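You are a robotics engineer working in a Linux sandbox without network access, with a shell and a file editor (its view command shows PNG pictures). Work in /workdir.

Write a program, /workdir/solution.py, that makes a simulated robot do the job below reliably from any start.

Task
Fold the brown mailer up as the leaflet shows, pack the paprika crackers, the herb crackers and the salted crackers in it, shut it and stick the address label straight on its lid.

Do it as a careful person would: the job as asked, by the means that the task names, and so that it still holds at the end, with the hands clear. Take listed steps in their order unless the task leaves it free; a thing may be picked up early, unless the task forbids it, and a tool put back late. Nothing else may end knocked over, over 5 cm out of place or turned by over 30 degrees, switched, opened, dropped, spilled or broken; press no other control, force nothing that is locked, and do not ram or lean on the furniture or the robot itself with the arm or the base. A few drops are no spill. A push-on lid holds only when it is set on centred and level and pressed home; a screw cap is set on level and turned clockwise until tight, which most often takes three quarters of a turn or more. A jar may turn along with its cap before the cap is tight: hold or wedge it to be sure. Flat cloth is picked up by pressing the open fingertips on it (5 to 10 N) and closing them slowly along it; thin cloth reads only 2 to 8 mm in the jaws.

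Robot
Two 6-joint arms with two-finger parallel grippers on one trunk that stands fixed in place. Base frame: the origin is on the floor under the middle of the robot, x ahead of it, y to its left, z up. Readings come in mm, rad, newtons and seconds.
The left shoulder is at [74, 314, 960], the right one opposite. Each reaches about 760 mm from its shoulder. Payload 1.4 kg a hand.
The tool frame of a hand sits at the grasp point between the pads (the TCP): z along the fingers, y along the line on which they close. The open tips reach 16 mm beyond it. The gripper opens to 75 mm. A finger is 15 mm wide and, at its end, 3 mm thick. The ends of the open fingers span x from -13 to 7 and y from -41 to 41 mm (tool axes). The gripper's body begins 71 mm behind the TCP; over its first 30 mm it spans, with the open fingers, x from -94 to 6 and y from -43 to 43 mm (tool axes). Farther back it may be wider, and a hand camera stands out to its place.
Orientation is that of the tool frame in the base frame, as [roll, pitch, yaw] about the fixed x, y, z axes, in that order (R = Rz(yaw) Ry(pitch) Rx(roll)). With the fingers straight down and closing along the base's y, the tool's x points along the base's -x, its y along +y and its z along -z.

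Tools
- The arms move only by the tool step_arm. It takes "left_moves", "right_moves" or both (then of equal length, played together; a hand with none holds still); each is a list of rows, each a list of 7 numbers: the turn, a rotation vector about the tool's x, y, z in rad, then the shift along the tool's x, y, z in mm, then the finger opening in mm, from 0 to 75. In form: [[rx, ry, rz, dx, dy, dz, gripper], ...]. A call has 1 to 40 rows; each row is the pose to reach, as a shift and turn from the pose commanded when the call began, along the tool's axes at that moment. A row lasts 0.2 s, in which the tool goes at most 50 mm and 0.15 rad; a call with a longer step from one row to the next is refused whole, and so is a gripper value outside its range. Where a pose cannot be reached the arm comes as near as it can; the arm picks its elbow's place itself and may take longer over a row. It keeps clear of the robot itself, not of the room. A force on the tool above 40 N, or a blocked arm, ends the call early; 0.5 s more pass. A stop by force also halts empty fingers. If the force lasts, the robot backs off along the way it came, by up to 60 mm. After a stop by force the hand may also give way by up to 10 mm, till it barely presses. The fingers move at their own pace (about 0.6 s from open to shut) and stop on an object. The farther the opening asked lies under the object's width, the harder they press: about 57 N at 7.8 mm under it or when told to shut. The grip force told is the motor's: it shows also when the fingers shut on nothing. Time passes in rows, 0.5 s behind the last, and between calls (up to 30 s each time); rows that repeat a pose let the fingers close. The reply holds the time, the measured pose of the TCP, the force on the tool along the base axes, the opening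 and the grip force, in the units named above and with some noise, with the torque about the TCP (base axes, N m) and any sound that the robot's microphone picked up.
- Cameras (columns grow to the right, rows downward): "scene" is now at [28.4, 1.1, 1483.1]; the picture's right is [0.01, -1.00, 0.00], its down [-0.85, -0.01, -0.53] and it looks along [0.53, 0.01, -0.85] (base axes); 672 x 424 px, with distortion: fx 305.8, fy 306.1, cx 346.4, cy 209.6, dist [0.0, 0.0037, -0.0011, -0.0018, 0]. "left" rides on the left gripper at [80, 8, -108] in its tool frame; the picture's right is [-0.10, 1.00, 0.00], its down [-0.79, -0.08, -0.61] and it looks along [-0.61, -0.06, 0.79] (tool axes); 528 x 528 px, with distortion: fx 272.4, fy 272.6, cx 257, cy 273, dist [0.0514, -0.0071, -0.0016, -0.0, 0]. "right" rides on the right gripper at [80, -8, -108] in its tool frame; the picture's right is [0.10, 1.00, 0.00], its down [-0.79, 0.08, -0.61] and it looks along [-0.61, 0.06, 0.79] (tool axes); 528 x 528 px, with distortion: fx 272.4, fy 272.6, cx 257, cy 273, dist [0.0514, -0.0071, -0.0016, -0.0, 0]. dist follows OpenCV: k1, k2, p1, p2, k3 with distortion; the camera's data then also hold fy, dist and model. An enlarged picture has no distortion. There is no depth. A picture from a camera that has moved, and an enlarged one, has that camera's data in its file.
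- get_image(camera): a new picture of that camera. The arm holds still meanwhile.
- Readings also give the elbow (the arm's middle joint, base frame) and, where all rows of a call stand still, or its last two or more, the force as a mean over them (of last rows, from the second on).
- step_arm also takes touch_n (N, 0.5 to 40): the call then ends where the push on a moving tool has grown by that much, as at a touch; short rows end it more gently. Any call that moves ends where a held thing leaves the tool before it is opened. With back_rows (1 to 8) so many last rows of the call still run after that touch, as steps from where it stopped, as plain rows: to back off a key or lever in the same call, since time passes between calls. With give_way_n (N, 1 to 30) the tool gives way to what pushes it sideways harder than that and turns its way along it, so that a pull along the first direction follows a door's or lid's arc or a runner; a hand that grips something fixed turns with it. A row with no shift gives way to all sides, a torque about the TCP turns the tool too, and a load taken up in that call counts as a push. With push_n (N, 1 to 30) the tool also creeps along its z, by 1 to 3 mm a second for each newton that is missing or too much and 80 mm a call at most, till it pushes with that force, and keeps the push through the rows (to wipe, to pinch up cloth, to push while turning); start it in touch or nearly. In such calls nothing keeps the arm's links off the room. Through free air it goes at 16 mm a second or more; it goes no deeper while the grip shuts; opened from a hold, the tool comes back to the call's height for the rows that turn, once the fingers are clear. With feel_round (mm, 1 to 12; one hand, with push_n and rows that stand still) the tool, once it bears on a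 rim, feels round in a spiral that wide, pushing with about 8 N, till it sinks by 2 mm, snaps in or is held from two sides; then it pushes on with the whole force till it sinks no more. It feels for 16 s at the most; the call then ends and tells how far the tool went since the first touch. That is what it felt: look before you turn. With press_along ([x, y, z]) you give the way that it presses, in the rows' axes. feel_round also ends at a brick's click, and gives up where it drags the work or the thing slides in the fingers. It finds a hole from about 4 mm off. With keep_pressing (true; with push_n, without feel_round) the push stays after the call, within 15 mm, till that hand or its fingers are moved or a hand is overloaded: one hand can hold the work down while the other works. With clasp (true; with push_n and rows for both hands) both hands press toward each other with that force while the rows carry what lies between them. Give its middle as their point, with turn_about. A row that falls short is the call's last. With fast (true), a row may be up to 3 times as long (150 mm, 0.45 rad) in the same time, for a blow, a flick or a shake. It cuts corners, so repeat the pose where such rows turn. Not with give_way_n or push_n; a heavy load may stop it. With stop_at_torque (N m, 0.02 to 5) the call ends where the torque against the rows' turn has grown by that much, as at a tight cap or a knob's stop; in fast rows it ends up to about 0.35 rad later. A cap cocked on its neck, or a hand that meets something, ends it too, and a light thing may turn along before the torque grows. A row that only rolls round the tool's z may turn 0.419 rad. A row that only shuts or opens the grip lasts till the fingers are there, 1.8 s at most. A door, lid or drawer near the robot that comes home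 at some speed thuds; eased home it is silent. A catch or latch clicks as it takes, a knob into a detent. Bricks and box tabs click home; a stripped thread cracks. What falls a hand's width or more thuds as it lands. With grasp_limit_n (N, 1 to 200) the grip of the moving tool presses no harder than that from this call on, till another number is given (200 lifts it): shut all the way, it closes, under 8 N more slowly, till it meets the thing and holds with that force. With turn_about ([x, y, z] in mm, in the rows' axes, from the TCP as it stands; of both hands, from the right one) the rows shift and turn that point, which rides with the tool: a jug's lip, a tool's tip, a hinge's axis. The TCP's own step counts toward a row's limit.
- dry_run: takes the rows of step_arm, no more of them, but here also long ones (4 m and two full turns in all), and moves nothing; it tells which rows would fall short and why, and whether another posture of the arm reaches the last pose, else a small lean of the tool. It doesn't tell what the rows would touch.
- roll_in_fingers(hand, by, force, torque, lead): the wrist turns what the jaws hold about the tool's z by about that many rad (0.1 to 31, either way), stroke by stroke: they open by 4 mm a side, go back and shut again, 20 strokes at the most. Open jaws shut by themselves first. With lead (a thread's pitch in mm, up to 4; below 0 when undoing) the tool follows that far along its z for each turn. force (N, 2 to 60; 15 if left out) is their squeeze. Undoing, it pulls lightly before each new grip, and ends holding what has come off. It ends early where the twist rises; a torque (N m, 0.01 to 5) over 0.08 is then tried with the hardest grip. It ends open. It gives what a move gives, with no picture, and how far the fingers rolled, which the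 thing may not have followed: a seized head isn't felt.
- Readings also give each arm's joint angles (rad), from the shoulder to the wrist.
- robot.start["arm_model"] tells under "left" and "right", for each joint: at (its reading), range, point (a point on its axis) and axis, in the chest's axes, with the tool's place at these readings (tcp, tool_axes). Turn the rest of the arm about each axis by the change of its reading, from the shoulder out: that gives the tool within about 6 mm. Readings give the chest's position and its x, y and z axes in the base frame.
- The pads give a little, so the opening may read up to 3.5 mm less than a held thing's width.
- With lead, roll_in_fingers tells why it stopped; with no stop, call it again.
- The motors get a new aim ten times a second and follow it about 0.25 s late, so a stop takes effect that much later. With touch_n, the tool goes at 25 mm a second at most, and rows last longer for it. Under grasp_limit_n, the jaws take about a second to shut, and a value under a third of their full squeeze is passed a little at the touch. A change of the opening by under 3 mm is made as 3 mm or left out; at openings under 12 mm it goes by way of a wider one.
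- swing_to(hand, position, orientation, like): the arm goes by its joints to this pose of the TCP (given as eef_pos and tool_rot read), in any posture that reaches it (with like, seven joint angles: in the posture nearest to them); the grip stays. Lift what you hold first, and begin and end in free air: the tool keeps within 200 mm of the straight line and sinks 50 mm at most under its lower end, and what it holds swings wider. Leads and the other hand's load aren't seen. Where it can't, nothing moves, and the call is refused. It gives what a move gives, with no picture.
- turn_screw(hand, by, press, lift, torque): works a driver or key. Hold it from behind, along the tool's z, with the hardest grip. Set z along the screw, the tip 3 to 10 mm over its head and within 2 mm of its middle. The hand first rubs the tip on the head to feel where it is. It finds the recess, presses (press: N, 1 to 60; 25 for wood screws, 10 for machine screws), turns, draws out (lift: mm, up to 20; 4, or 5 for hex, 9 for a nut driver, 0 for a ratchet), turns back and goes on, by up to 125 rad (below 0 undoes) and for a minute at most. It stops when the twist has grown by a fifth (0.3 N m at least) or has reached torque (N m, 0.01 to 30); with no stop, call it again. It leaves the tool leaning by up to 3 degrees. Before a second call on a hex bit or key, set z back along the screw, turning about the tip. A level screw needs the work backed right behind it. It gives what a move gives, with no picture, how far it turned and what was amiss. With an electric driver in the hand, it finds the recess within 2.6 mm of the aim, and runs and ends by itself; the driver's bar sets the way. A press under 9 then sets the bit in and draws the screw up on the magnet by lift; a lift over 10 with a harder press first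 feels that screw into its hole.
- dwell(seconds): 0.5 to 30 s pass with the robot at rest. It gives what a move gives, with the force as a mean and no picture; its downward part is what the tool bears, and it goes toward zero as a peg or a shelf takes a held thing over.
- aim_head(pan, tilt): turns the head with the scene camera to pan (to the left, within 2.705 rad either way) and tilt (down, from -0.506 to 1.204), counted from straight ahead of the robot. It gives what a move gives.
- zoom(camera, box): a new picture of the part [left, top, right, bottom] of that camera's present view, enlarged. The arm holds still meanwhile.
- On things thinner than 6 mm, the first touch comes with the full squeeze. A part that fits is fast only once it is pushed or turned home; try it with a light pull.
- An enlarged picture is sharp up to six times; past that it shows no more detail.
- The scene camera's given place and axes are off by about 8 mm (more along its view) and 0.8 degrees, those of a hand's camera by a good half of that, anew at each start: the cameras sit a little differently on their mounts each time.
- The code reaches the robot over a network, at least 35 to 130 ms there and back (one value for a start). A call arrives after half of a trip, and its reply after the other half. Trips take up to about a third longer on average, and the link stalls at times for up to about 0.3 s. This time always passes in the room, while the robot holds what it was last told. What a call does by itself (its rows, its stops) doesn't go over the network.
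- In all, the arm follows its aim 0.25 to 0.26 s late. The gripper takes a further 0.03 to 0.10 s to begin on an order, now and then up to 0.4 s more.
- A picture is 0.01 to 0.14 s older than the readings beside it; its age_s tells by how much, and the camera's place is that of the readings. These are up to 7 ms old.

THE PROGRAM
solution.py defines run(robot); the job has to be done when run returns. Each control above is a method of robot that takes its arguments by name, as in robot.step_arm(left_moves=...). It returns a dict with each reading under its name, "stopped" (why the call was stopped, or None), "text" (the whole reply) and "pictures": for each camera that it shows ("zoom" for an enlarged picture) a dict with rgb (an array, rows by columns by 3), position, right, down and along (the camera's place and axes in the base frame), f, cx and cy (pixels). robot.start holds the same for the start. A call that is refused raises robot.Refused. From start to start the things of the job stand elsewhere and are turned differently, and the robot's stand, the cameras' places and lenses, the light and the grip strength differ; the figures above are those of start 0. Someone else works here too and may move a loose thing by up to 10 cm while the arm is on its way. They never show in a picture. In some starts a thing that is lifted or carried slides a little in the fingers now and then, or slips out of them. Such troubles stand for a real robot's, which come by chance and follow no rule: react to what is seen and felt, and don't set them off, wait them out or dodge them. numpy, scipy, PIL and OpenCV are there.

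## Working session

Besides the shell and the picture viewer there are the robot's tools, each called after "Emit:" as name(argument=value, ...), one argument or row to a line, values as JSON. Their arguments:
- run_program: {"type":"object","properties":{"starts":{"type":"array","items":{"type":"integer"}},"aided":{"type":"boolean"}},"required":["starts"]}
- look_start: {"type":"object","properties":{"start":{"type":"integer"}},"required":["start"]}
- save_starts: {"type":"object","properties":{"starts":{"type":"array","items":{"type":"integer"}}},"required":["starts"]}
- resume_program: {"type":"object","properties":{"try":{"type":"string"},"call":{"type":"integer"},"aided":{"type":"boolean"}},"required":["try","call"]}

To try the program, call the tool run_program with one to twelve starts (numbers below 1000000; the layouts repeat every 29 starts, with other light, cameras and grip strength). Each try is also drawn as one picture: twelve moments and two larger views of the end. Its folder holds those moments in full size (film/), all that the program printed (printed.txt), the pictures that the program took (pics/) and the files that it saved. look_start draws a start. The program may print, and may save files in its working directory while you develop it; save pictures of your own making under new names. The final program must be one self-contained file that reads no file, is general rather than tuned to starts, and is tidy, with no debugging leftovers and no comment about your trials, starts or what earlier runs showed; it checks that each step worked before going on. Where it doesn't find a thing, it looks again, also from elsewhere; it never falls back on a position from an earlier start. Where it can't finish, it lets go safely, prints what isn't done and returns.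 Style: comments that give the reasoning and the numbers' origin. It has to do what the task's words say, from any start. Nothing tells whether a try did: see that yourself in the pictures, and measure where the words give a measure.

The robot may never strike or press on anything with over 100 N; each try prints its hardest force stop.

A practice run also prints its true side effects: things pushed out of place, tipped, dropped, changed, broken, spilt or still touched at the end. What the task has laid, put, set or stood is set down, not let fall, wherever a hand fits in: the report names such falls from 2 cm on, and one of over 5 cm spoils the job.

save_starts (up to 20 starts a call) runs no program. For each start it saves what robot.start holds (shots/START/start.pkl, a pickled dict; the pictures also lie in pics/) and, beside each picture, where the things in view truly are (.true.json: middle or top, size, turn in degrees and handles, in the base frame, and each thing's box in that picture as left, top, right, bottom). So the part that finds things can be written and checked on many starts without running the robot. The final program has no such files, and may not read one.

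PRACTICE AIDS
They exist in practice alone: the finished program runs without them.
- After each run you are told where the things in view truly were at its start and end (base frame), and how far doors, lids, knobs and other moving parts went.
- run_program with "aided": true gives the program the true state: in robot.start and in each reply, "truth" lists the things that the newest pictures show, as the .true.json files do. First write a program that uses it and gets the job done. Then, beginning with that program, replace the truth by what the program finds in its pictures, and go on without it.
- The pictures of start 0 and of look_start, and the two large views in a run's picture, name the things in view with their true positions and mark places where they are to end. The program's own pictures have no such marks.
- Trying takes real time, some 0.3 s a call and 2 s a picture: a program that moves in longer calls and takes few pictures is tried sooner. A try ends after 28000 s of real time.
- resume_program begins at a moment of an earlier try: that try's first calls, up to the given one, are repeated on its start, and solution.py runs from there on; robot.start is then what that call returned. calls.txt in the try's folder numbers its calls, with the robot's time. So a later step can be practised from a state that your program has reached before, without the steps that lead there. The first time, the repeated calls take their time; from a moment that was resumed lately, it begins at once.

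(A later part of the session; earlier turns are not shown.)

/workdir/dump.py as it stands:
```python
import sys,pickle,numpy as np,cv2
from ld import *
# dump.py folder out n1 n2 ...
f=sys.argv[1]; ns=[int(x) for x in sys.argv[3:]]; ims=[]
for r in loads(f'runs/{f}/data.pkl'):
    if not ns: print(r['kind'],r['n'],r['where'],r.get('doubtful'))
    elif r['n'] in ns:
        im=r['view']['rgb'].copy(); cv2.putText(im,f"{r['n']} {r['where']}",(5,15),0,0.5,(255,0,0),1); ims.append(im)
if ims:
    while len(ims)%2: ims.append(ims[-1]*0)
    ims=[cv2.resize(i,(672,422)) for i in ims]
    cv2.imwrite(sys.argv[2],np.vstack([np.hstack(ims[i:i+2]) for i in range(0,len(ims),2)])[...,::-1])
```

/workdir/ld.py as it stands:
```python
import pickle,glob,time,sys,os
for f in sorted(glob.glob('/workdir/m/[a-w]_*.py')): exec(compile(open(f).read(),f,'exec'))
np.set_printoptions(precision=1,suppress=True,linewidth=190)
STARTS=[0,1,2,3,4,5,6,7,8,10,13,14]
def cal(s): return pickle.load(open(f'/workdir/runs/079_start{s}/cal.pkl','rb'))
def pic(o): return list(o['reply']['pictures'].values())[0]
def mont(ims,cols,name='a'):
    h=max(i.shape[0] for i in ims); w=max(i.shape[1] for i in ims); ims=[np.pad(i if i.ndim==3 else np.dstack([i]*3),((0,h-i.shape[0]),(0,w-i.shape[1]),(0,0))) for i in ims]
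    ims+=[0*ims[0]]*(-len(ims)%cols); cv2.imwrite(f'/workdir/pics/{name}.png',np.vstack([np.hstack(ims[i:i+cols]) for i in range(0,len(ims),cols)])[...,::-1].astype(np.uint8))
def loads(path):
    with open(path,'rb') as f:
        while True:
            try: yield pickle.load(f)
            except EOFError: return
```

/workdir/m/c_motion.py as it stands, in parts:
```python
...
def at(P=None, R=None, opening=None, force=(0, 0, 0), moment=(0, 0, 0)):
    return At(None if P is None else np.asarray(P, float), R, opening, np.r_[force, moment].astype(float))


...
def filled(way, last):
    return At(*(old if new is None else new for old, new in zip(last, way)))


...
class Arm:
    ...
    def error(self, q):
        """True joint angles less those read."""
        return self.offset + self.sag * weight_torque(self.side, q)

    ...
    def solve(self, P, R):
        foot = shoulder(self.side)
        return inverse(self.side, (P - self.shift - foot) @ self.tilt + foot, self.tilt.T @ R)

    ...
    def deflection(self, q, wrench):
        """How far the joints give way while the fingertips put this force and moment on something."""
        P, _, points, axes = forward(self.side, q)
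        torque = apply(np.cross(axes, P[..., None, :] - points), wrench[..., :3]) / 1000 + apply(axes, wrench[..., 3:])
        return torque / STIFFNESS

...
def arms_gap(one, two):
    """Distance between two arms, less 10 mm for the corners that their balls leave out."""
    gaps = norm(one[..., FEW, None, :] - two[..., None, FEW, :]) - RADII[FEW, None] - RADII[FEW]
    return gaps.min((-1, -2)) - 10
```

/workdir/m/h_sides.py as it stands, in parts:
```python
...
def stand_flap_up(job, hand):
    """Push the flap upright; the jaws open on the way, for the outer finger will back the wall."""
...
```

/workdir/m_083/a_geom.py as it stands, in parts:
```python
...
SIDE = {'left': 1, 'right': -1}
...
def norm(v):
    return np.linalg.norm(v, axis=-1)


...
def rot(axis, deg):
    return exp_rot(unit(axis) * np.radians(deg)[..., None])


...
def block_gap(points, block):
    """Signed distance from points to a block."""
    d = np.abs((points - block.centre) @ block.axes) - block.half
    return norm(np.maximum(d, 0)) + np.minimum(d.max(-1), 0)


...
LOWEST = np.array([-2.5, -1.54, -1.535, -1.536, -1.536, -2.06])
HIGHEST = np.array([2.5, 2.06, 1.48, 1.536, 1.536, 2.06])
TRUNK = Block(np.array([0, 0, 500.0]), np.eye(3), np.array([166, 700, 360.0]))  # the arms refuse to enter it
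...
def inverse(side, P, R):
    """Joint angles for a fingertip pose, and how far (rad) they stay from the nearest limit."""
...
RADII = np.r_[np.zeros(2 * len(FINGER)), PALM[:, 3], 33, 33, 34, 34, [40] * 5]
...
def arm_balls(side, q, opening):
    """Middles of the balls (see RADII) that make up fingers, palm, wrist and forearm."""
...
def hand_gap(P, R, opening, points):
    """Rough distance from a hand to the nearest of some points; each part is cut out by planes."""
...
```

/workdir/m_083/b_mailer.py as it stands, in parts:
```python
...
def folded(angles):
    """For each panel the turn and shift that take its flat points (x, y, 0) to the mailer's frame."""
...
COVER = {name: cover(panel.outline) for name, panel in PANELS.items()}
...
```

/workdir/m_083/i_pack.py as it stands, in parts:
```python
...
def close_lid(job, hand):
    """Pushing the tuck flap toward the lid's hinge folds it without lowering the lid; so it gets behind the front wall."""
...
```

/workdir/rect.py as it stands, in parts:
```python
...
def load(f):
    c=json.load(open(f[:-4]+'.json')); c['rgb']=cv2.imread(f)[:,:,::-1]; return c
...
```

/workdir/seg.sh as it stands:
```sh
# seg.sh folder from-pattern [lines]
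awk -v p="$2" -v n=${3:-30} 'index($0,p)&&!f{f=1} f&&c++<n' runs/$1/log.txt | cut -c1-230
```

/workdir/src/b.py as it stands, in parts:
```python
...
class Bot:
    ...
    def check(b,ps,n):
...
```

View /tmp/c.png

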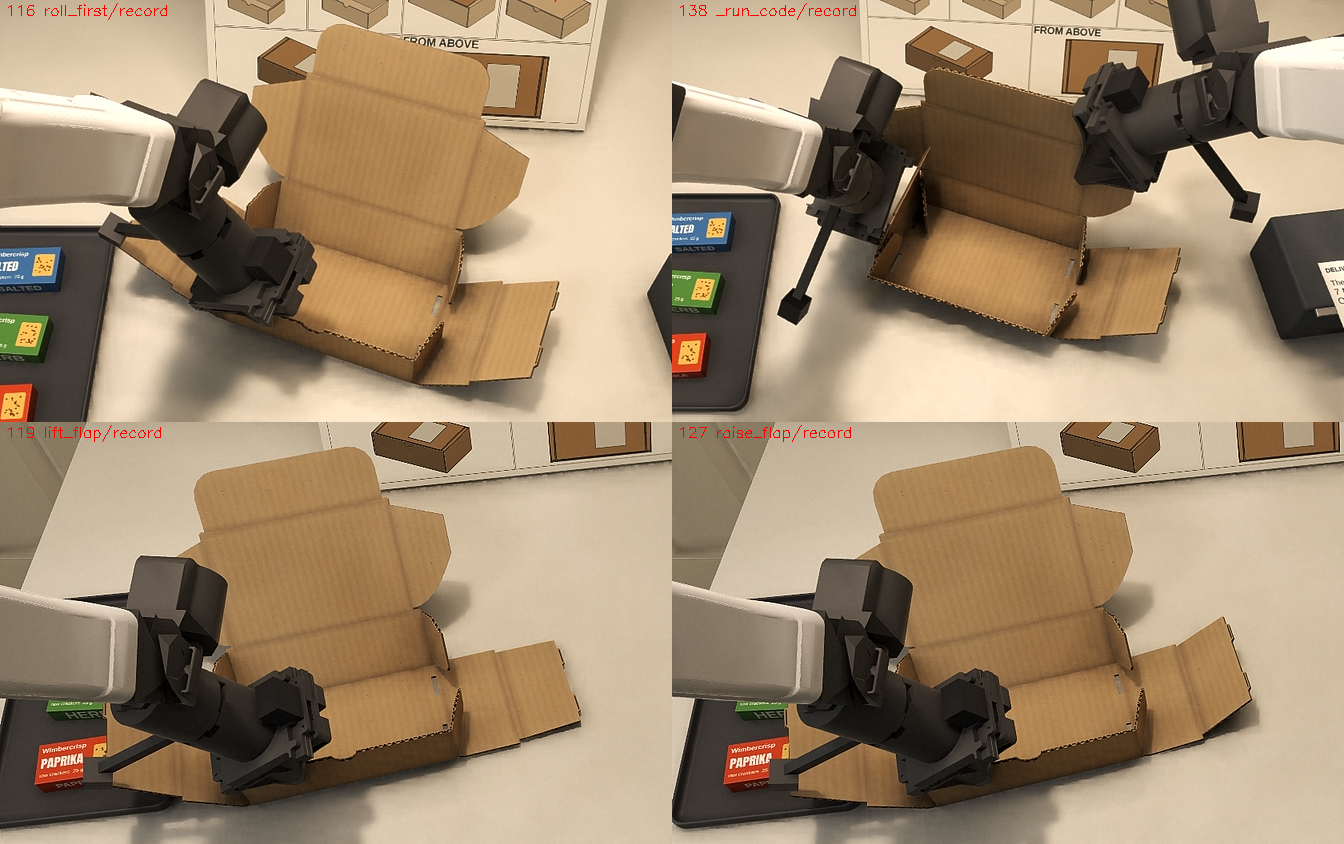

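View /workdir/runs/084_start10/film/09_320s.png

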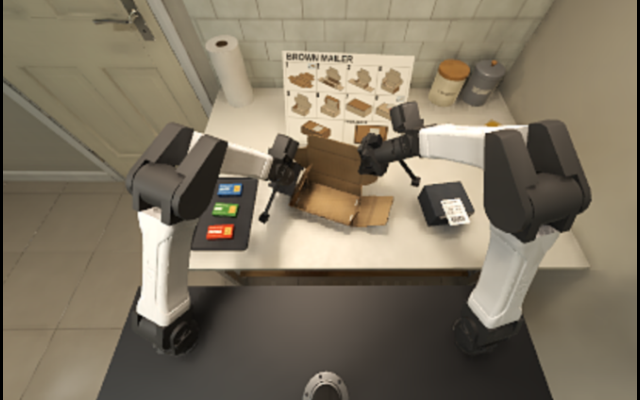

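```bash
cd /workdir; cat > t11.py <<'E'
from ld import *
for s in (0,1,2,3,4,5,10,13):
  for r in loads(f'runs/084_start{s}/data.pkl'):
    if r['kind']=='look' and r['where'].startswith('lift_flap'):
        a=r['true'][1]; print(s,r['n'],r['state']['holds'],{k:round(a.get(k,-99)) for k in ('front','back','left front ear','left back ear','right front ear','right back ear','left outer','right outer','left wing','right wing')})
E
python3 t11.py; grep -h "raise_flap/lift_flap x4" runs/084_start*/log.txt | cut -c1-200
```

```text
0 92 {'left': None, 'right': 'front'} {'front': 82, 'back': 54, 'left front ear': 74, 'left back ear': 74, 'right front ear': 74, 'right back ear': 75, 'left outer': 0, 'right outer': 2, 'left wing': -7, 'right wing': 13}
0 108 {'left': 'front', 'right': None} {'front': 83, 'back': 55, 'left front ear': 74, 'left back ear': 74, 'right front ear': 74, 'right back ear': 75, 'left outer': 31, 'right outer': 0, 'left wing': -7, 'right wing': 13}
1 83 {'left': 'front', 'right': None} {'front': 84, 'back': 53, 'left front ear': 74, 'left back ear': 74, 'right front ear': 75, 'right back ear': 78, 'left outer': 0, 'right outer': 0, 'left wing': 12, 'right wing': -11}
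1 99 {'left': None, 'right': 'front'} {'front': 84, 'back': 53, 'left front ear': 74, 'left back ear': 74, 'right front ear': 77, 'right back ear': 78, 'left outer': 1, 'right outer': 35, 'left wing': 12, 'right wing': -11}
2 103 {'left': None, 'right': 'front'} {'front': 84, 'back': 52, 'left front ear': 75, 'left back ear': 76, 'right front ear': 71, 'right back ear': 76, 'left outer': 1, 'right outer': 0, 'left wing': -7, 'right wing': 12}
2 119 {'left': 'front', 'right': None} {'front': 84, 'back': 52, 'left front ear': 76, 'left back ear': 76, 'right front ear': 71, 'right back ear': 76, 'left outer': 36, 'right outer': 1, 'left wing': -7, 'right wing': 12}
2 129 {'left': 'front', 'right': None} {'front': 85, 'back': 53, 'left front ear': 76, 'left back ear': 76, 'right front ear': 71, 'right back ear': 76, 'left outer': 31, 'right outer': 6, 'left wing': -7, 'right wing': 12}
2 139 {'left': 'front', 'right': None} {'front': 85, 'back': 53, 'left front ear': 75, 'left back ear': 76, 'right front ear': 71, 'right back ear': 76, 'left outer': 30, 'right outer': 7, 'left wing': -7, 'right wing': 12}
3 83 {'left': 'front', 'right': None} {'front': 84, 'back': 55, 'left front ear': 73, 'left back ear': 75, 'right front ear': 74, 'right back ear': 76, 'left outer': 0, 'right outer': 0, 'left wing': 12, 'right wing': -8}
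3 100 {'left': None, 'right': 'front'} {'front': 84, 'back': 56, 'left front ear': 73, 'left back ear': 75, 'right front ear': 76, 'right back ear': 76, 'left outer': 1, 'right outer': 35, 'left wing': 12, 'right wing': -8}
4 83 {'left': None, 'right': 'front'} {'front': 83, 'back': 54, 'left front ear': 73, 'left back ear': 78, 'right front ear': 73, 'right back ear': 72, 'left outer': 0, 'right outer': 1, 'left wing': -8, 'right wing': 12}
4 100 {'left': 'front', 'right': None} {'front': 84, 'back': 54, 'left front ear': 75, 'left back ear': 78, 'right front ear': 73, 'right back ear': 72, 'left outer': 33, 'right outer': 1, 'left wing': -8, 'right wing': 12}
5 96 {'left': 'front', 'right': None} {'front': 84, 'back': 54, 'left front ear': 74, 'left back ear': 78, 'right front ear': 74, 'right back ear': 75, 'left outer': 0, 'right outer': 0, 'left wing': 14, 'right wing': -5}
5 113 {'left': None, 'right': 'front'} {'front': 83, 'back': 54, 'left front ear': 74, 'left back ear': 78, 'right front ear': 75, 'right back ear': 75, 'left outer': 1, 'right outer': 35, 'left wing': 13, 'right wing': -5}
10 89 {'left': None, 'right': 'front'} {'front': 84, 'back': 55, 'left front ear': 75, 'left back ear': 76, 'right front ear': 74, 'right back ear': 77, 'left outer': 0, 'right outer': 1, 'left wing': 13, 'right wing': -8}
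10 105 {'left': 'front', 'right': None} {'front': 83, 'back': 56, 'left front ear': 76, 'left back ear': 76, 'right front ear': 74, 'right back ear': 77, 'left outer': 37, 'right outer': 1, 'left wing': 13, 'right wing': -8}
13 84 {'left': 'front', 'right': None} {'front': 85, 'back': 50, 'left front ear': 74, 'left back ear': 76, 'right front ear': 73, 'right back ear': 76, 'left outer': 0, 'right outer': 1, 'left wing': 14, 'right wing': -9}
13 100 {'left': None, 'right': 'front'} {'front': 83, 'back': 51, 'left front ear': 74, 'left back ear': 75, 'right front ear': 75, 'right back ear': 76, 'left outer': 1, 'right outer': 34, 'left wing': 14, 'right wing': -9}
96 208s raise_flap/lift_flap x4 L(0,185,56) e(-3,1,-4) F(-1,1,-2) w0.0 R(-56,-46,31) e(-5,-3,-4) F(0,0,1) w2.2 ro=1 lo=22 lt=8 li=7 off(-2,-3,0) tilt 2  
112 241s raise_flap/lift_flap x4 R(0,-185,56) e(-3,-2,-2) F(0,-2,-2) w0.0 L(-62,45,31) e(0,-1,-2) F(0,0,6) w2.4 ro=27 rt=8 ri=7 off(-1,1,0) tilt 0  
87 207s raise_flap/lift_flap x4 R(0,-185,56) e(-1,-2,-3) F(0,-2,-1) w0.0 L(-59,47,31) e(1,2,-1) F(2,2,4) w2.4 ro=25 rt=9 ri=8 lo=0 off(1,2,0) tilt 0  
103 240s raise_flap/lift_flap x4 L(0,185,56) e(-2,2,-6) F(2,2,0) w0.0 R(-60,-47,31) e(2,0,-1) F(1,0,7) w2.4 li=8 lt=9 lo=25 off(3,-3,-1) tilt 0  
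93 215s raise_flap/lift_flap x4 L(0,185,56) e(-1,1,-3) F(1,1,-1) w0.0 R(-64,-46,31) e(2,1,0) F(0,-1,7) w2.4 ro=0 lo=25 li=8 lt=9 off(0,0,-1) tilt 0  
109 250s raise_flap/lift_flap x4 R(0,-185,56) e(-3,-3,-5) F(1,-2,-1) w0.0 L(-59,48,31) e(-1,1,-2) F(-1,0,5) w2.2 ro=24 rt=8 ri=7 off(1,3,1) tilt 0  
88 202s raise_flap/lift_flap x4 R(0,-185,56) e(-1,-2,-2) F(1,-2,-2) w0.0 L(-59,44,31) e(3,1,-1) F(2,2,7) w2.3 ro=27 rt=9 ri=8 lo=0 off(2,0,0) tilt 0  
104 233s raise_flap/lift_flap x4 L(0,185,56) e(-5,5,-9) F(2,2,-2) w0.0 R(-63,-47,31) e(1,-1,0) F(0,0,7) w2.3 ro=28 lo=22 li=8 lt=9 off(-2,-2,0) tilt 0  
107 257s raise_flap/lift_flap x4 L(0,185,56) e(-1,3,-4) F(1,1,-2) w0.0 R(-57,-46,31) e(-1,-1,-3) F(1,-1,5) w2.2 ro=0 lo=26 li=8 lt=9 off(1,1,0) tilt 0  
123 291s raise_flap/lift_flap x4 R(0,-185,56) e(-4,-4,-10) F(-1,-1,-1) w0.0 L(-59,46,31) e(-1,1,-2) F(-2,2,3) w2.2 ro=21 rt=8 ri=7 lo=32 off(1,4,1) tilt 0  
133 309s raise_flap/lift_flap x4 R(0,-185,56) e(-1,-1,-4) F(0,1,-1) w0.0 L(-59,44,31) e(-1,1,-2) F(1,1,4) w2.2 ro=14 rt=35 ri=1 lo=28 off(-1,0,-1) tilt 0  
143 327s raise_flap/lift_flap x4 R(0,-185,56) e(-2,-1,-5) F(-1,0,-1) w0.0 L(-58,46,31) e(-1,1,-2) F(0,1,5) w2.2 ro=13 rt=34 off(1,3,0) tilt 0  
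87 199s raise_flap/lift_flap x4 R(0,-185,56) e(-1,-4,-2) F(-1,-2,0) w0.0 L(-61,49,31) e(1,0,-1) F(1,0,6) w2.3 lo=0 ro=25 rt=8 ri=7 off(-1,2,0) tilt 0  
104 232s raise_flap/lift_flap x4 L(0,185,56) e(-2,0,-8) F(1,2,0) w0.0 R(-58,-47,31) e(1,-1,0) F(-1,-3,9) w2.3 li=7 lt=8 lo=25 ro=32 off(1,-2,0) tilt 0  
87 195s raise_flap/lift_flap x4 L(0,185,56) e(-4,3,-4) F(0,2,-1) w0.0 R(-61,-50,31) e(-1,-2,-2) F(-1,0,4) w2.4 li=7 lt=8 lo=24 ro=0 off(-2,-5,0) tilt 0  
104 228s raise_flap/lift_flap x4 R(0,-185,56) e(-2,-3,-6) F(1,-2,-1) w0.0 L(-61,45,31) e(1,0,0) F(-2,1,7) w2.4 lo=30 ri=8 rt=9 ro=23 off(3,2,1) tilt 0  
100 222s raise_flap/lift_flap x4 R(0,-185,56) e(0,-1,-1) F(1,-3,0) w0.0 L(-63,44,31) e(2,0,-1) F(-1,0,4) w2.5 ro=27 rt=9 ri=8 lo=0 off(1,-1,0) tilt 0  
117 255s raise_flap/lift_flap x4 L(0,185,56) e(-3,3,-8) F(1,1,-2) w0.0 R(-61,-49,31) e(2,0,0) F(-2,-2,5) w2.3 rfe=76 ro=33 lo=22 lt=9 li=8 off(1,-4,-1) tilt 0  
```

```bash
cd /workdir; cat > t12.py <<'E'
from ld import *
class R:
    def __init__(s): s.w=[]; s.angles={}; s.last=at(opening=0)
    def move(s,h,w): s.go({h:[w]})
    def go(s,ways,*a):
        for w in ways['left']: s.last=filled(w,s.last); s.w.append(s.last)
for wing,lid in ((0,0),(12,3)):
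  for f in (stand_flap_up,fold_top_and_front,fold_top,fold_inner_down):
    j=R(); f(j,'left')
    A={'back':90,'lid':lid,'left wing':wing}; F=folded(A)
    pts=np.vstack([COVER[n]@F[n][0].T+F[n][1] for n in ('left wing','lid','tuck')])
    print(wing,f.__name__,[int(hand_gap(w.P,w.R,w.opening,pts)) for w in j.w])
E
python3 t12.py; grep -h "stand_flap_up x9" runs/084_start*/log.txt | cut -c1-200
```

```text
0 stand_flap_up [93, 88, 71, 69, 49, 43, 44, 44, 43, 41]
0 fold_top_and_front [41, 64, 63, 54, 47, 46, 46, 46, 31, 19, 19, 18, 15, 20, 21]
0 fold_top [38, 24, 14, 14, 14, 14, 13]
0 fold_inner_down [14, 14, 14, 14, 14, 14]
12 stand_flap_up [93, 84, 68, 69, 42, 33, 30, 30, 30, 29]
12 fold_top_and_front [31, 56, 62, 52, 45, 46, 42, 33, 18, 7, 7, 7, 11, 16, 13]
12 fold_top [27, 21, 8, 8, 9, 7, 5]
12 fold_inner_down [2, 2, 4, 6, 7, 7]
126 275s roll_over/stand_flap_up x9 L(-5,121,87) e(0,2,-2) F(2,2,0) w56.1 lfe=89 lo=88 lt=4 lbe=89  
147 325s roll_over/stand_flap_up x9 R(-5,-121,87) e(-1,-4,-4) F(0,-2,1) w55.9 rfe=89 ro=88  
117 278s roll_over/stand_flap_up x9 R(-5,-121,87) e(0,-2,-1) F(0,-1,2) w55.7 rfe=89 ro=90 rt=4 rbe=89  
123 287s roll_over/stand_flap_up x9 L(-5,121,87) e(0,37,-5) F(-1,10,1) w55.9 lfe=79 lo=67 lbe=85  
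157 368s roll_over/stand_flap_up x9 L(-5,121,87) e(0,37,-5) F(-2,9,2) w55.9 lfe=78 lo=66 lt=8 lbe=86  
185 432s roll_over/stand_flap_up x9 L(-5,121,87) e(0,39,-5) F(-1,9,1) w55.4 lfe=78 lo=65 lbe=86  
118 269s roll_over/stand_flap_up x9 R(-5,-121,87) e(0,-3,1) F(2,-1,0) w55.8 rfe=89 ro=89 rt=4 rbe=89  
139 319s roll_over/stand_flap_up x9 L(-5,121,87) e(0,2,-3) F(-1,2,1) w56.4 lfe=89 lo=89  
118 271s roll_over/stand_flap_up x9 R(-5,-121,87) e(0,-2,0) F(2,-2,-1) w55.9 rfe=89 ro=88 rt=4 rbe=89  
118 264s roll_over/stand_flap_up x9 L(-5,121,87) e(1,3,0) F(1,1,-1) w55.6 lfe=89 lt=4 lo=88 lbe=89  
139 314s roll_over/stand_flap_up x9 R(-5,-121,87) e(0,-4,-3) F(-1,-1,1) w56.2 ro=88 rfe=89  
131 294s roll_over/stand_flap_up x9 R(-5,-121,87) e(0,-3,1) F(1,-2,0) w56.4 rfe=88 ro=88 rbe=89  
153 347s roll_over/stand_flap_up x9 L(-5,121,87) e(5,24,-13) F(-1,7,3) w55.9 lfe=86 lo=66 lt=5 li=5 lw=13 off(2,-15,-2) tilt 0  
```

```bash
cd /workdir; sed -n 1,60p fake.py; cat > t13.py <<'E'
from ld import *
class R:
    def __init__(s): s.w=[]; s.angles={}; s.last=at(opening=0)
    def move(s,h,w): s.go({h:[w]})
    def go(s,ways,*a):
        for w in list(ways.values())[0]: s.last=filled(w,s.last); s.w.append(s.last)
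for s in (0,4,5,10,13):
  for r in loads(f'runs/084_start{s}/data.pkl'):
    if r['kind']=='look' and r['where'].startswith('roll_'):
        st=r['state']; first=not st['rolled']; hand=[h for h in SIDE if (st['holds'][h]=='front')==first and (first or st['holds'][h] is None)][0]
        j=R(); stand_flap_up(j,hand); w=j.w[-1]; pl=r['true'][0]; A=rot(Z,pl[2])
        q,room=inverse(SIDE[hand],np.r_[pl[:2],740]+A@w.P,A@w.R)
        an={**st['angles'],'back':90}; F=folded(an); pts=np.vstack([COVER[n]@F[n][0].T+F[n][1] for n in (hand+' wing','lid','tuck')])@A.T+np.r_[pl[:2],740]
        b=arm_balls(SIDE[hand],q,56); g=(norm(b[:,None]-pts).min(1)-RADII)
        print(s,r['n'],hand,first,pl,np.degrees(q),'%.2f'%room,'gap',g.min().round(),g.argmin()-len(RADII),r['true'][1][hand+' wing'])
E
python3 t13.py
```

```text
exec(open('ld.py').read())
import json,traceback
EDGE=dict(zip(range(15),[335,285,335,285,285,285,335,285,235,335,235,285,285,335,335]))
LAB=[(492,-350,-90),(424,-404,-94),(420,-218,-96),(426,-414,-91),(426,-313,-87),(442,-450,-90),(455,-264,-96),(401,-464,-95),(392,-450,-90),(443,-384,-73),(378,-371,-82),(411,-412,-89),(386,-326,-77),(481,-458,-88),(422,-237,-91)]
BL=[(451,-2,13),(408,-48,-3),(477,116,8),(434,-57,4),(426,41,-11),(450,-120,0),(477,101,15),(409,-101,22),(393,-52,4),(451,20,-8),(350,-6,4),(387,-7,13),(426,37,7),(455,-81,-6),(468,118,5)]
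class R0:
    Refused=KeyError
    def __init__(s,k): s.start=pickle.load(open(f'shots/{k}/start.pkl','rb'))
_cheap=cheapest
class Fake(Job):
    def setup(s,k):
        T=json.load(open(glob.glob(f'shots/{k}/pics/*scene*.true.json')[0])); T=T if isinstance(T,list) else T.get('things',T)
        s.bx={t['name'].split()[0]:np.array([*t['centre'][:2],744,t['yaw']]) for t in T if 'crackers' in t['name']}
        s.place=np.array(BL[k],float); s.edge_x=EDGE[k]; s.lab=np.array(LAB[k])+[0,0,90.]; s.eyes=True; s.t=0; s.out=[]; s.mm=0; s.progress=1
        d=s.bx['salted']-s.bx['paprika']; s.things['tray']=Block(np.r_[s.bx['herb'][:2],751],rot(Z,np.degrees(np.arctan2(d[1],d[0]))),TRAY/2); s.locate_feeder(s.lab)
        s.things['leaflet']=Block(np.array([(s.card()@s.axes.T+s.origin)[:,0].max()+145,s.place[1],890]),np.eye(3),np.array([100,240,150]))
        for h,a in s.arms.items(): a.rest_at(park_joints(a.side),75)
        s.lead=choose_lead(s)
    def look(s,*d): s.t+=.7
    def expect_grip(s,*a): s.heard+='click'
    def expect_at(s,*a): pass
    def find_box(s,n): return s.bx[n]
    def find_box_below(s,n,b): return b
    def find_label(s): return s.lab
    def carry(s,*a): super().carry(*a); s.out.append('->(%d,%d,%d)'%tuple(s.place))
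    def joints_for(s,h,w):
        try: q=super().joints_for(h,w)
        except Trouble: s.note('REACH',0); return s.arms[h].row.q
        e=np.degrees(norm(log_rot(s.arms[h].pose(q)[1]@(s.axes@w.R).T)))
        if e>3: s.note('limit',-e)
        return q
    def note(s,what,v):
        f=[x.name for x in traceback.extract_stack() if x.filename[-10:] in('g_walls.py','h_sides.py','/i_pack.py') and x.name not in('take','let_go','bring','bring_and','<lambda>','bear','work')]
        k=what+'@'+(f[-1] if f else '?'); s.worst[k]=min(s.worst.get(k,99),v)
    def send(s,rows,opt):
        s.heard+='click'; n=len(next(iter(rows.values()))); s.t+=.2*n+.6; B={}
        for h,a in s.arms.items():
            r=rows.get(h,[a.row]*n); B[h]=a.balls(np.array([x.q for x in r]),[x.opening for x in r]); a.row=r[-1]
            if h in rows:
                for k,bl in dict(s.things,trunk=TRUNK).items():
                    g=(block_gap(B[h],bl)-RADII).min()
                    if g<(15 if k=='trunk' else 4) and not (k=='tray' and len(s.rolled)==2) : s.note(k,g)
                g=(np.where(NEAR_TIP,99,block_gap(B[h],Block(np.array([s.edge_x+400,0,700]),np.eye(3),np.array([400,900,40]))))-RADII).min()
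                if g<3: s.note('table',g)
        g=arms_gap(B['left'],B['right']).min()
        if g<3: s.note('arms',g)
_pull=pull_closer
def pull_closer(job,box): _pull(job,box); box[0]-=np.clip(box[0]-535,40,130)-14; job.out.append('PULL')
def cheapest(job,r,p):
    x=_cheap(job,r,p); job.cost=x[1]; return x
_bp=best_place
def best_place(job,work,places=None):
    x=_bp(job,work,places)
    if x[1]>60 or os.environ.get("ALL"):
        r=Rehearsal(job); work(r); pl=x[0]; A=rot(Z,pl[2]); O=np.r_[pl[:2],740]; o=[]; BB={}
        for h in SIDE:
            idx=[i for i,m in enumerate(r.moments) if h in m]; W=[r.moments[i][h] for i in idx]
            if not W: continue
            q,room=job.arms[h].solve(O+np.array([w.P for w in W])@A.T,A@np.array([w.R for w in W])); i=room.argmin(); m=np.minimum(q[i]-LOWEST,HIGHEST-q[i])
            if room[i]<.2: o.append('%s:j%s=%.2f@%d/%d'%(h[0],m.argmin() if m.min()<=room[i]+1e-6 else 'E',room[i],idx[i],len(r.moments)))
0 119 left True [420.  -42.8 -20.9] [-16.3  31.4  18.4   7.3 -32.3 -14.9] 0.97 gap 50.0 -54 -6.9
0 138 left False [421.  -40.8 -21.9] [-15.9  32.3  16.8   8.8 -33.1 -13.5] 0.96 gap 50.0 -54 -7.0
0 144 right False [421.  -40.8 -21.9] [ 18.1   1.2  63.8 -19.7   3.4  51.1] 0.37 gap 41.0 -78 7.8
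4 111 left True [433.1  96.1 -10.2] [  4.3  24.2  29.    9.9 -37.3  -4.4] 0.89 gap 50.0 -44 -7.5
4 130 left False [433.1  97.1 -11.2] [  4.4  25.   27.6  11.3 -37.8  -3.1] 0.88 gap 50.0 -44 -7.6
4 136 right False [432.1  96.1 -12.2] [ 35.3  18.3  42.1 -15.2  -1.9  56.4] 0.75 gap 41.0 -78 9.3
5 124 right True [391.9 -51.6  15.5] [ 2.9 20.5 34.8  6.5 36.4  6.5] 0.87 gap 50.0 -78 -5.2
5 143 right False [390.9 -51.6  16.5] [ 2.9 21.1 33.8  7.6 36.9  5.4] 0.89 gap 50.0 -78 -5.2
5 150 left False [ 405.5 -119.5   10.5] [-40.3  17.7  42.9 -15.3   4.2 -58.7] 0.73 gap 41.0 -54 10.5
10 116 left True [452.3   9.6 -20.5] [ -8.3  35.3  10.9  15.3 -36.2  -6.9] 0.90 gap 34.0 -54 12.9
10 150 left True [401.7 -29.8 -30.5] [-14.9  35.4  10.5  18.  -37.8  -3.1] 0.88 gap 33.0 -54 12.3
10 178 left True [359.8 -45.2 -35.5] [-18.7  32.7  14.9  17.1 -38.3  -1.8] 0.87 gap 33.0 -54 12.1
13 111 right True [429.3 -60.8   9.3] [ 1.5 22.3 32.6  4.  34.1 11.6] 0.91 gap 51.0 -68 -8.9
13 130 right False [429.3 -62.8  10.3] [ 1.1 23.1 31.3  5.4 34.8 10.1] 0.93 gap 51.0 -68 -9.0
13 136 left False [429.3 -62.8  10.3] [-29.4  15.6  46.  -16.3  -3.6 -50.8] 0.68 gap 41.0 -54 8.5
```

```bash
cd /workdir; bash seg.sh 084_start5 "===== raise the front" 24; echo; bash seg.sh 084_start4 "===== shut" 40
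```

```text
===== raise the front wall call 38 t 68 wall 184 [ 369.7 -150.8    9.5]
39 69s take/move x1 L(98,154,127) e(-1,0,0) F(1,0,0) w36.1 off(0,0,0) tilt 0  
40 71s raise_front/take x7 L(108,99,103) e(0,-1,-1) F(0,1,1) w2.1 lw=20  
  cost 117 [ 430.  -130.8   10. ] 0.9s
carry left [ 369.7 -150.8    9.5] -> [ 430.  -130.8   10. ]
41 74s carry/carry x6 L(108,99,103) e(-3,0,-2) F(-2,0,1) w2.1 B=59 off(-7,-1,-1) tilt 0  
42 76s raise_front/lift_front x7 L(160,98,50) e(0,1,0) F(-3,1,1) w2.1 B=48 lw=27 off(2,-1,0) tilt 27  
43 79s take/move x9 R(-87,-97,125) e(0,-2,2) F(1,-2,0) w56.0   
44 81s lift_front/take x7 R(-61,-60,86) e(-2,0,-3) F(-1,0,0) w0.0 B=43 off(7,3,0) tilt 21  
TROUBLE raise the front wall the right hand has not got what it should hold
46 83s recover/let_go x6 L(164,150,81) e(0,0,-3) F(2,-1,0) w26.1 lw=12 off(5,4,0) tilt 9  
47 85s recover/let_go x6 R(-87,-97,125) e(0,0,2) F(0,1,-1) w24.1   
48 88s park/move x11 L(69,514,336) e(1,0,0) F(1,-1,2) w26.1 off(4,4,0) tilt 0  
49 92s park/move x16 R(-81,-247,343) e(-1,1,3) F(-2,0,-1) w24.1   
50 LOOK _run_code/recover place err [3.5 4.5 0.5] B 55>45 unseen T lbe lo lt li lw
===== raise the front wall call 50 t 92 wall 249 [ 433.5 -126.3   10.5]
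51 95s take/move x11 L(130,154,111) e(-2,1,-5) F(-1,0,1) w36.1 off(0,0,0) tilt 0  
52 98s raise_front/take x8 L(133,99,86) e(2,-1,2) F(0,1,1) w2.1 B=47 lw=20 off(0,0,1) tilt 2  
  cost 272 [ 380.  -136.3   10. ] 0.8s
carry left [ 433.5 -126.3   10.5] -> [ 380.  -136.3   10. ]
53 100s carry/carry x6 L(133,99,86) e(1,-2,2) F(1,-1,0) w2.1   
54 103s raise_front/lift_front x8 L(169,98,21) e(-2,2,-3) F(-3,1,1) w2.1 lw=28 off(7,1,0) tilt 43  
55 107s take/move x16 R(-87,-97,125) e(1,-1,2) F(0,0,0) w56.0   
56 110s lift_front/take x7 R(-61,-60,86) e(6,1,2) F(-2,0,2) w2.3 F=17 B=42 off(3,2,0) tilt 37  

===== shut the lid call 238 t 505 wall 1554 [437.7 -16.9   4.8]
239 509s close_lid/move x14 R(-1,-22,212) e(-2,0,-1) F(-2,0,-1) w60.1 off(0,0,0) tilt 0  
240 510s shut/close_lid x2 R(3,-13,177) e(-1,-1,-1) F(0,0,0) w60.1   
241 512s shut/close_lid x11 R(-38,-12,113) e(-3,-3,-3) F(1,0,2) w57.1 L=55 T=58  
242 516s close_lid/move x13 L(89,-12,42) e(0,-1,-1) F(0,1,1) w0.0   
243 517s shut/close_lid x3 L(66,-12,42) e(2,1,-1) F(3,0,0) w0.0   
244 519s shut/close_lid x13 R(-32,-17,97) e(0,0,0) F(-2,1,2) w44.5 L(62,-12,43) e(0,0,0) F(4,1,2) w0.0 T=97 herb(0,-52,11|-2,0) salte(2,48,11|-1,0)   right hand out of reach, approached as far as the arm can
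TROUBLE shut the lid the arm was stopped: a pose is out of reach
246 521s recover/let_go x6 L(57,33,83) e(-18,-2,-7) F(3,-1,0) w23.8 T=107 off(-11,18,21) tilt 0 papri(-2,3,12|-2,0) herb(-1,-52,12|-2,0) salte(2,47,12|-2,0)  
247 523s recover/let_go x6 R(-53,-32,151) e(12,4,9) F(2,0,0) w68.7 L=41 T=58  
248 526s park/move x13 L(6,406,343) e(14,-7,-1) F(0,0,0) w24.0 L=32 off(-15,17,22) tilt 0  
250 530s park/move x13 R(-63,-368,335) e(-4,-1,0) F(1,0,0) w68.7   
252 LOOK _run_code/recover place err [-15.9  16.1  22. ]  unseen F B L lfe li rbe ri
===== shut the lid call 252 t 531 wall 1621 [421.7  -0.9  26.8]
253 535s close_lid/move x17 R(-45,-22,151) e(1,3,0) F(-1,-1,0) w57.8 off(0,0,0) tilt 0  
254 536s shut/close_lid x2 R(-41,-13,117) e(-1,-2,4) F(0,0,4) w57.6 L=52 off(27,7,4) tilt 0 papri(-1,3,11|-3,0) herb(0,-52,11|-2,0) salte(4,48,11|-2,0)  
255 537s shut/close_lid x3 R(-37,-12,110) e(-8,-3,-1) F(1,0,2) w54.6 L=60 off(32,7,5) tilt 0 papri(-3,4,12|-2,0) herb(-1,-53,12|-2,0)  
256 540s close_lid/move x12 L(89,-12,42) e(5,0,4) F(-1,2,1) w0.0   
257 542s shut/close_lid x3 L(66,-12,42) e(24,1,8) F(3,1,2) w0.0 off(28,8,6) tilt 0 papri(-2,3,12|-2,0)  
258 544s shut/close_lid x12 R(-33,-12,78) e(-13,-7,-9) F(-4,0,3) w34.0 L(64,-12,42) e(19,0,9) F(6,2,1) w0.0 L=75 T=82 off(24,7,7) tilt 0 papri(-1,2,12|-2,0) herb(0,-55,12|-1,0) salte(4,49,12|-2,0)  
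259 547s shut/close_lid x11 R(-65,-12,47) e(-44,-11,-33) F(-1,1,0) w75.0 L(79,-12,42) e(9,-2,7) F(-1,1,1) w0.0 L=43  
260 550s shut/close_lid x8 R(-65,-12,117) e(-7,-1,-6) F(-1,0,-2) w74.8 L=38 T=35  
261 552s park/move x12 L(165,353,343) e(1,-1,0) F(0,-1,-2) w0.0 T=45  
262 556s park/move x16 R(-189,-339,335) e(-3,-1,1) F(1,0,0) w75.0 L=33 off(27,3,9) tilt 0 papri(-2,3,11|-2,0) herb(-1,-56,11|-1,0) salte(3,49,11|-2,0)  
263 LOOK _run_code/shut place err [23.  14.9  9. ] L 90>33 T 89>45 unseen F B lfe rfe rbe ro rt ri
===== shut the lid call 263 t 556 wall 1705 [444.8  14.1  35.8]
264 561s close_lid/move x18 R(-17,-22,201) e(-2,1,1) F(-3,0,-1) w60.0 off(0,0,0) tilt 0  
265 562s shut/close_lid x2 R(-13,-13,166) e(-1,0,2) F(2,-1,0) w60.0   
266 564s shut/close_lid x9 R(-39,-12,118) e(-5,0,-7) F(2,0,1) w57.0 L=56 T=55  
267 567s close_lid/move x11 L(89,-12,42) e(-1,1,1) F(0,0,1) w0.0   
268 568s shut/close_lid x3 L(66,-12,42) e(3,1,0) F(1,-2,-2) w0.0   
269 571s shut/close_lid x14 R(-33,-12,78) e(2,-3,1) F(-5,0,4) w35.1 L(64,-12,42) e(-3,-1,2) F(4,2,1) w0.0 L=68 T=115 off(-2,-2,2) tilt 0 papri(-3,3,12|-2,0) herb(-2,-56,12|-1,0) salte(2,50,12|-2,0)  
270 574s shut/close_lid x11 R(-65,-12,47) e(-4,0,-4) F(-6,0,15) w75.0 L(79,-12,42) e(0,-1,0) F(0,0,0) w0.0 L=91 T=88 off(-13,-1,0) tilt 0 papri(-2,3,11|-3,0) herb(-1,-56,11|-1,0) salte(3,50,11|-3,0)  
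271 576s shut/close_lid x8 R(-65,-12,117) e(1,1,0) F(0,1,-1) w75.0   
272 579s park/move x11 L(190,324,343) e(1,0,6) F(0,0,0) w0.0   
273 583s park/move x17 R(-267,-304,335) e(0,-2,0) F(0,0,-1) w75.0   
274 LOOK _run_code/shut place err [-9. -8.  0.]  unseen F B lfe rbe ro ri
===== stick the label on call 274 t 583 wall 1787 [435.8   6.1  35.8]
275 LOOK _run_code/put_label_on place err [0. 0. 0.]  unseen F B L T lfe rbe ro ri rw
278 586s peel_label/move x11 R(-238,-228,109) e(-1,1,1) F(0,-1,1) w43.9 off(0,0,0) tilt 0  
```

```bash
cd /workdir; python3 - <<'E'
import cv2,numpy as np
ims=[cv2.imread(f'runs/084_start{s}/film.png') for s in (0,4,5,13)]
print(ims[0].shape)
h=ims[0].shape[0]
cv2.imwrite('/tmp/c.png',np.vstack([np.hstack([cv2.resize(i[int(h*0.58):],None,fx=0.62,fy=0.62) for i in ims[k:k+2]]) for k in (0,2)]))
E
```

```text
(1000, 1280, 3)
```

View /tmp/c.png

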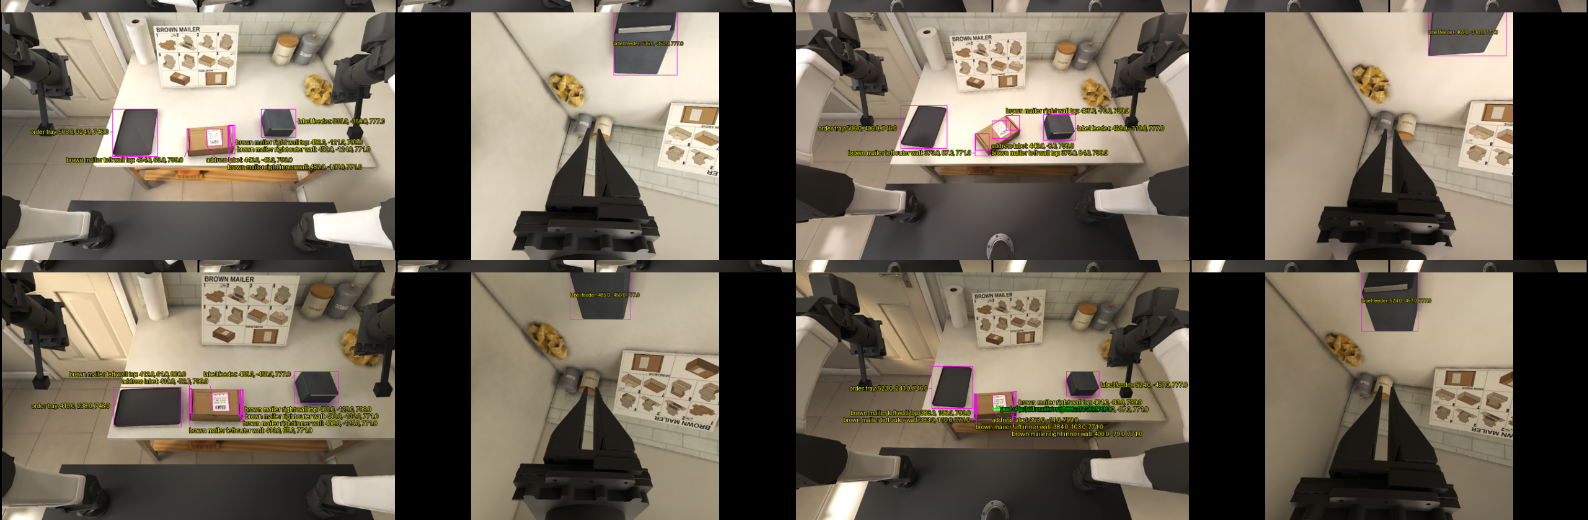

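```bash
cd /workdir; grep -h -A2 "raise_front/lift_front x" runs/08[34]_start*/log.txt | grep -v "take/move" | grep -v "^--" | grep "L(1\|R(1\|lift_front/take" | cut -c1-150; cat > t14.py <<'E'
from ld import *
class R:
    def __init__(s,a): s.m=[]; s.angles=dict(a); s.aims={}
    def move(s,h,w): s.go({h:[w]})
    def go(s,ways,*a):
        for k in range(max(map(len,ways.values()))):
            for h,w in ways.items(): s.aims[h]=filled(w[min(k,len(w)-1)],s.aims.get(h,at(opening=0)))
            s.m.append(dict(s.aims))
for s in (0,4,5,13):
  for n,name,st,T in loads(f'runs/084_start{s}/check.pkl'):
    if name=='shut the lid':
        j=R(st['angles']); close_lid(j,'right'); pl=st['place']; A=rot(Z,pl[2]); O=np.r_[pl[:2],740]; g=[];t=[];ro=[]
        for m in j.m:
            if len(m)<2: continue
            B={}
            for h,w in m.items():
                a=Arm(SIDE[h]); a.__dict__.update({k:v for k,v in st['arms'][h].items() if k!='row'})
                q,room=a.solve(O+A@w.P,A@w.R); c=q+a.deflection(q,(w.load.reshape(2,3)@A.T).ravel())-a.error(q); B[h]=arm_balls(SIDE[h],c,w.opening)
                if h=='right': t.append(int((block_gap(B[h],TRUNK)-RADII).min())); ro.append(np.degrees(np.minimum(c-LOWEST,HIGHEST-c).min()).round())
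            g.append(int(arms_gap(B['left'],B['right'])))
        print(s,n,pl,'\n  arms',g,'\n  trunk',t,'\n  room',np.array(ro))
E
python3 t14.py
```

```text
41 72s raise_front/lift_front x7 R(160,-98,50) e(-1,-1,-2) F(-3,1,1) w2.0 B=54 rw=27 off(8,2,0) tilt 33  
43 78s lift_front/take x7 L(-61,60,86) e(7,-3,5) F(-1,2,2) w2.2 F=18 B=57 off(9,1,0) tilt 36  
41 74s raise_front/lift_front x7 L(160,98,50) e(-1,1,-1) F(-2,0,1) w2.0 B=55 lw=27 off(8,-4,0) tilt 34  
43 80s lift_front/take x7 R(-61,-60,86) e(6,2,4) F(-1,0,3) w2.2 F=18  
90 149s raise_front/lift_front x7 L(160,98,50) e(1,0,-1) F(-1,0,0) w2.0 B=53 lw=27 off(10,-1,1) tilt 32  
92 155s lift_front/take x7 R(-61,-60,86) e(2,0,0) F(-1,-1,2) w2.4 F=25 B=50 off(10,0,2) tilt 29  
98 161s raise_front/lift_front x8 L(167,98,31) e(0,0,-1) F(1,-1,0) w2.0 lw=28 off(10,-3,0) tilt 39  
100 168s lift_front/take x7 R(-61,-60,86) e(3,1,1) F(0,0,2) w2.3 F=20 B=43 off(6,-3,0) tilt 33  
41 74s raise_front/lift_front x7 R(159,-98,52) e(-2,-1,-1) F(-2,-1,0) w2.2 B=55 rw=27 off(4,0,0) tilt 34  
43 80s lift_front/take x8 L(-61,60,86) e(3,0,2) F(0,1,4) w2.2 F=20  
90 149s raise_front/lift_front x7 L(159,98,52) e(0,0,-2) F(-2,1,2) w2.1 B=54 lw=27 off(8,-6,1) tilt 32  
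92 155s lift_front/take x8 R(-61,-60,86) e(4,1,1) F(-1,-2,3) w2.5 F=24 off(10,-5,1) tilt 30  
90 148s raise_front/lift_front x7 R(160,-98,50) e(0,1,-1) F(-3,0,1) w1.9 B=56 rw=27 off(8,1,0) tilt 35  
92 154s lift_front/take x8 L(-61,60,86) e(7,-1,3) F(-1,0,2) w2.1 F=18  
49 92s raise_front/lift_front x14 L(168,98,-22) e(16,-9,51) F(-4,6,13) w2.1 B=28 lw=17 off(17,-1,-5) tilt 38 papri(111,416,13|-9,0) herb(96,342,13|-16
51 99s lift_front/take x7 R(-61,-60,86) e(14,-6,8) F(0,0,1) w2.5 F=25 B=25 lw=20 L=-9 off(13,-3,-4) tilt 26  
42 74s raise_front/lift_front x7 R(160,-98,50) e(-1,0,-2) F(-3,0,1) w2.0 rw=27 off(7,2,0) tilt 34  
44 80s lift_front/take x7 L(-61,60,86) e(9,-1,5) F(-1,2,2) w2.2 F=15 B=58 off(9,0,0) tilt 38  
42 77s raise_front/lift_front x7 L(160,98,50) e(-1,1,-1) F(-1,0,2) w2.2 B=53 lw=27 off(4,-4,0) tilt 32  
44 83s lift_front/take x7 R(-61,-60,86) e(6,2,5) F(-2,-1,2) w2.2 F=18 B=57 off(6,-2,0) tilt 36  
42 76s raise_front/lift_front x7 L(158,98,53) e(1,0,0) F(-2,0,2) w2.0 B=55 lw=27 off(9,-1,1) tilt 32  
44 82s lift_front/take x7 R(-61,-60,86) e(4,1,1) F(-2,-1,2) w2.4 F=24 off(12,1,2) tilt 30  
42 76s raise_front/lift_front x7 L(160,98,50) e(-3,1,-1) F(-1,-1,0) w2.0 lw=27 off(5,-7,1) tilt 30  
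44 82s lift_front/take x8 R(-61,-60,86) e(5,2,3) F(-3,-2,3) w2.6 F=22 off(11,-5,2) tilt 32  
42 77s raise_front/lift_front x7 R(160,-98,50) e(0,0,-1) F(2,1,0) w2.2 B=52 rw=27 off(6,2,0) tilt 31  
44 84s lift_front/take x8 L(-61,60,86) e(1,-1,1) F(-2,1,3) w2.5 F=24 off(10,0,-1) tilt 30  
42 77s raise_front/lift_front x7 L(160,98,50) e(-1,2,-2) F(-3,0,2) w2.1 B=55 lw=27 off(6,-2,1) tilt 34  
44 83s lift_front/take x7 R(-61,-60,86) e(8,1,5) F(-1,0,3) w2.3 F=18 off(8,0,1) tilt 36  
42 73s raise_front/lift_front x7 R(160,-98,50) e(-1,0,-1) F(-2,0,0) w1.9 B=55 rw=27 off(10,2,0) tilt 34  
44 80s lift_front/take x7 L(-61,60,86) e(4,0,1) F(-1,1,1) w2.4 F=20  
42 76s raise_front/lift_front x7 L(160,98,50) e(0,1,0) F(-3,1,1) w2.1 B=48 lw=27 off(2,-1,0) tilt 27  
44 81s lift_front/take x7 R(-61,-60,86) e(-2,0,-3) F(-1,0,0) w0.0 B=43 off(7,3,0) tilt 21  
54 103s raise_front/lift_front x8 L(169,98,21) e(-2,2,-3) F(-3,1,1) w2.1 lw=28 off(7,1,0) tilt 43  
56 110s lift_front/take x7 R(-61,-60,86) e(6,1,2) F(-2,0,2) w2.3 F=17 B=42 off(3,2,0) tilt 37  
0 255 [439.  -27.8   6.1] 
  arms [15, 2, 4, 5, 2, -1, 7, 5, -1, 28, 32, 55, 66, 72, 44, 38] 
  trunk [187, 187, 180, 180, 185, 189, 174, 170, 162, 143, 128, 104, 97, 89, 114, 130] 
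  room [42. 42. 55. 56. 56. 55. 56. 56. 56. 55. 56. 54. 52. 51. 53. 60.]
4 238 [437.7 -16.9   4.8] 
  arms [13, 1, 1, 0, -4, -8, 1, 4, -3, 25, 29, 46, 56, 63, 41, 33] 
  trunk [177, 177, 170, 169, 174, 179, 164, 160, 152, 133, 118, 95, 88, 80, 104, 120] 
  room [42. 42. 54. 61. 60. 59. 59. 58. 57. 56. 56. 55. 53. 52. 54. 60.]
4 252 [421.7  -0.9  26.8] 
  arms [11, -1, 3, 8, 8, 5, 11, 7, -3, 26, 30, 52, 66, 64, 40, 38] 
  trunk [152, 152, 146, 145, 149, 156, 144, 140, 132, 113, 95, 73, 67, 58, 83, 103] 
  room [39. 39. 39. 39. 38. 38. 38. 38. 38. 39. 40. 41. 41. 41. 40. 40.]
4 263 [444.8  14.1  35.8] 
  arms [15, 4, 2, 8, 7, 1, 12, 6, -3, 26, 30, 52, 61, 59, 39, 38] 
  trunk [175, 175, 168, 167, 171, 178, 167, 165, 157, 139, 121, 101, 95, 86, 112, 127] 
  room [28. 28. 28. 27. 27. 27. 27. 27. 27. 28. 29. 29. 29. 29. 28. 28.]
5 253 [417.7 -32.4   0.5] 
  arms [15, 6, 6, 10, 7, 3, 8, 3, 0, 27, 32, 49, 58, 64, 44, 42] 
  trunk [162, 162, 161, 164, 167, 172, 157, 153, 145, 126, 114, 91, 84, 77, 99, 113] 
  room [43. 43. 54. 64. 61. 61. 56. 55. 54. 53. 53. 52. 50. 49. 51. 57.]
13 245 [406.9  12.1   5.3] 
  arms [19, 8, 8, 11, 12, 11, 10, 7, 4, 28, 38, 52, 58, 66, 48, 46] 
  trunk [152, 152, 148, 146, 151, 157, 141, 137, 129, 110, 95, 71, 65, 58, 80, 99] 
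  room [41. 41. 53. 63. 66. 65. 60. 59. 58. 57. 57. 56. 54. 53. 55. 61.]
```

```bash
cd /workdir; python3 dump.py 084_start13 x | awk '{printf "%s %s %s | ", $1,$2,$3} END {print ""}' | sed 's,/record,,g'; python3 - <<'E'
from ld import *
ims=[]
for s,idx in ((13,(1,5,9,22)),(5,(25,29,33,36)),(4,(27,30,34,36))):
    R=[r for r in loads(f'runs/084_start{s}/data.pkl') if r['kind']=='look']
    for i in idx:
        r=R[min(i,len(R)-1)]; im=r['view']['rgb'].copy(); cv2.putText(im,f"{s} {r['n']} {r['where'][:-7]}",(5,15),0,0.6,(255,0,0),2); ims.append(cv2.resize(im,None,fx=.75,fy=.75,interpolation=cv2.INTER_AREA))
mont(ims,4)
E
```

```text
look 5 raise_back | look 8 expect_unmoved | look 15 raise_back | look 28 crease_back | look 38 raise_back | look 52 raise_front | look 55 fold_ears | look 59 fold_ears | look 64 fold_ears | look 67 take_front | look 73 fold_ears | look 77 fold_ears | look 82 fold_ears | look 84 lift_flap | look 92 raise_flap | look 95 take_front | look 100 lift_flap | look 108 raise_flap | look 111 roll_first | look 130 roll_side | look 136 roll_second | look 152 pack_one | hand 157 hand_view | look 166 check_packed | look 167 pack_one | hand 171 hand_view | look 180 check_packed | look 181 pack_one | look 187 pack_one | hand 190 hand_view | look 199 check_packed | look 201 hold_lid | look 207 fold_lid_flaps | look 219 fold_wing | look 224 fold_lid_flaps | look 231 fold_wing | look 236 fold_tuck | look 245 prepare_lid | look 256 shut | look 257 put_label_on | 
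```

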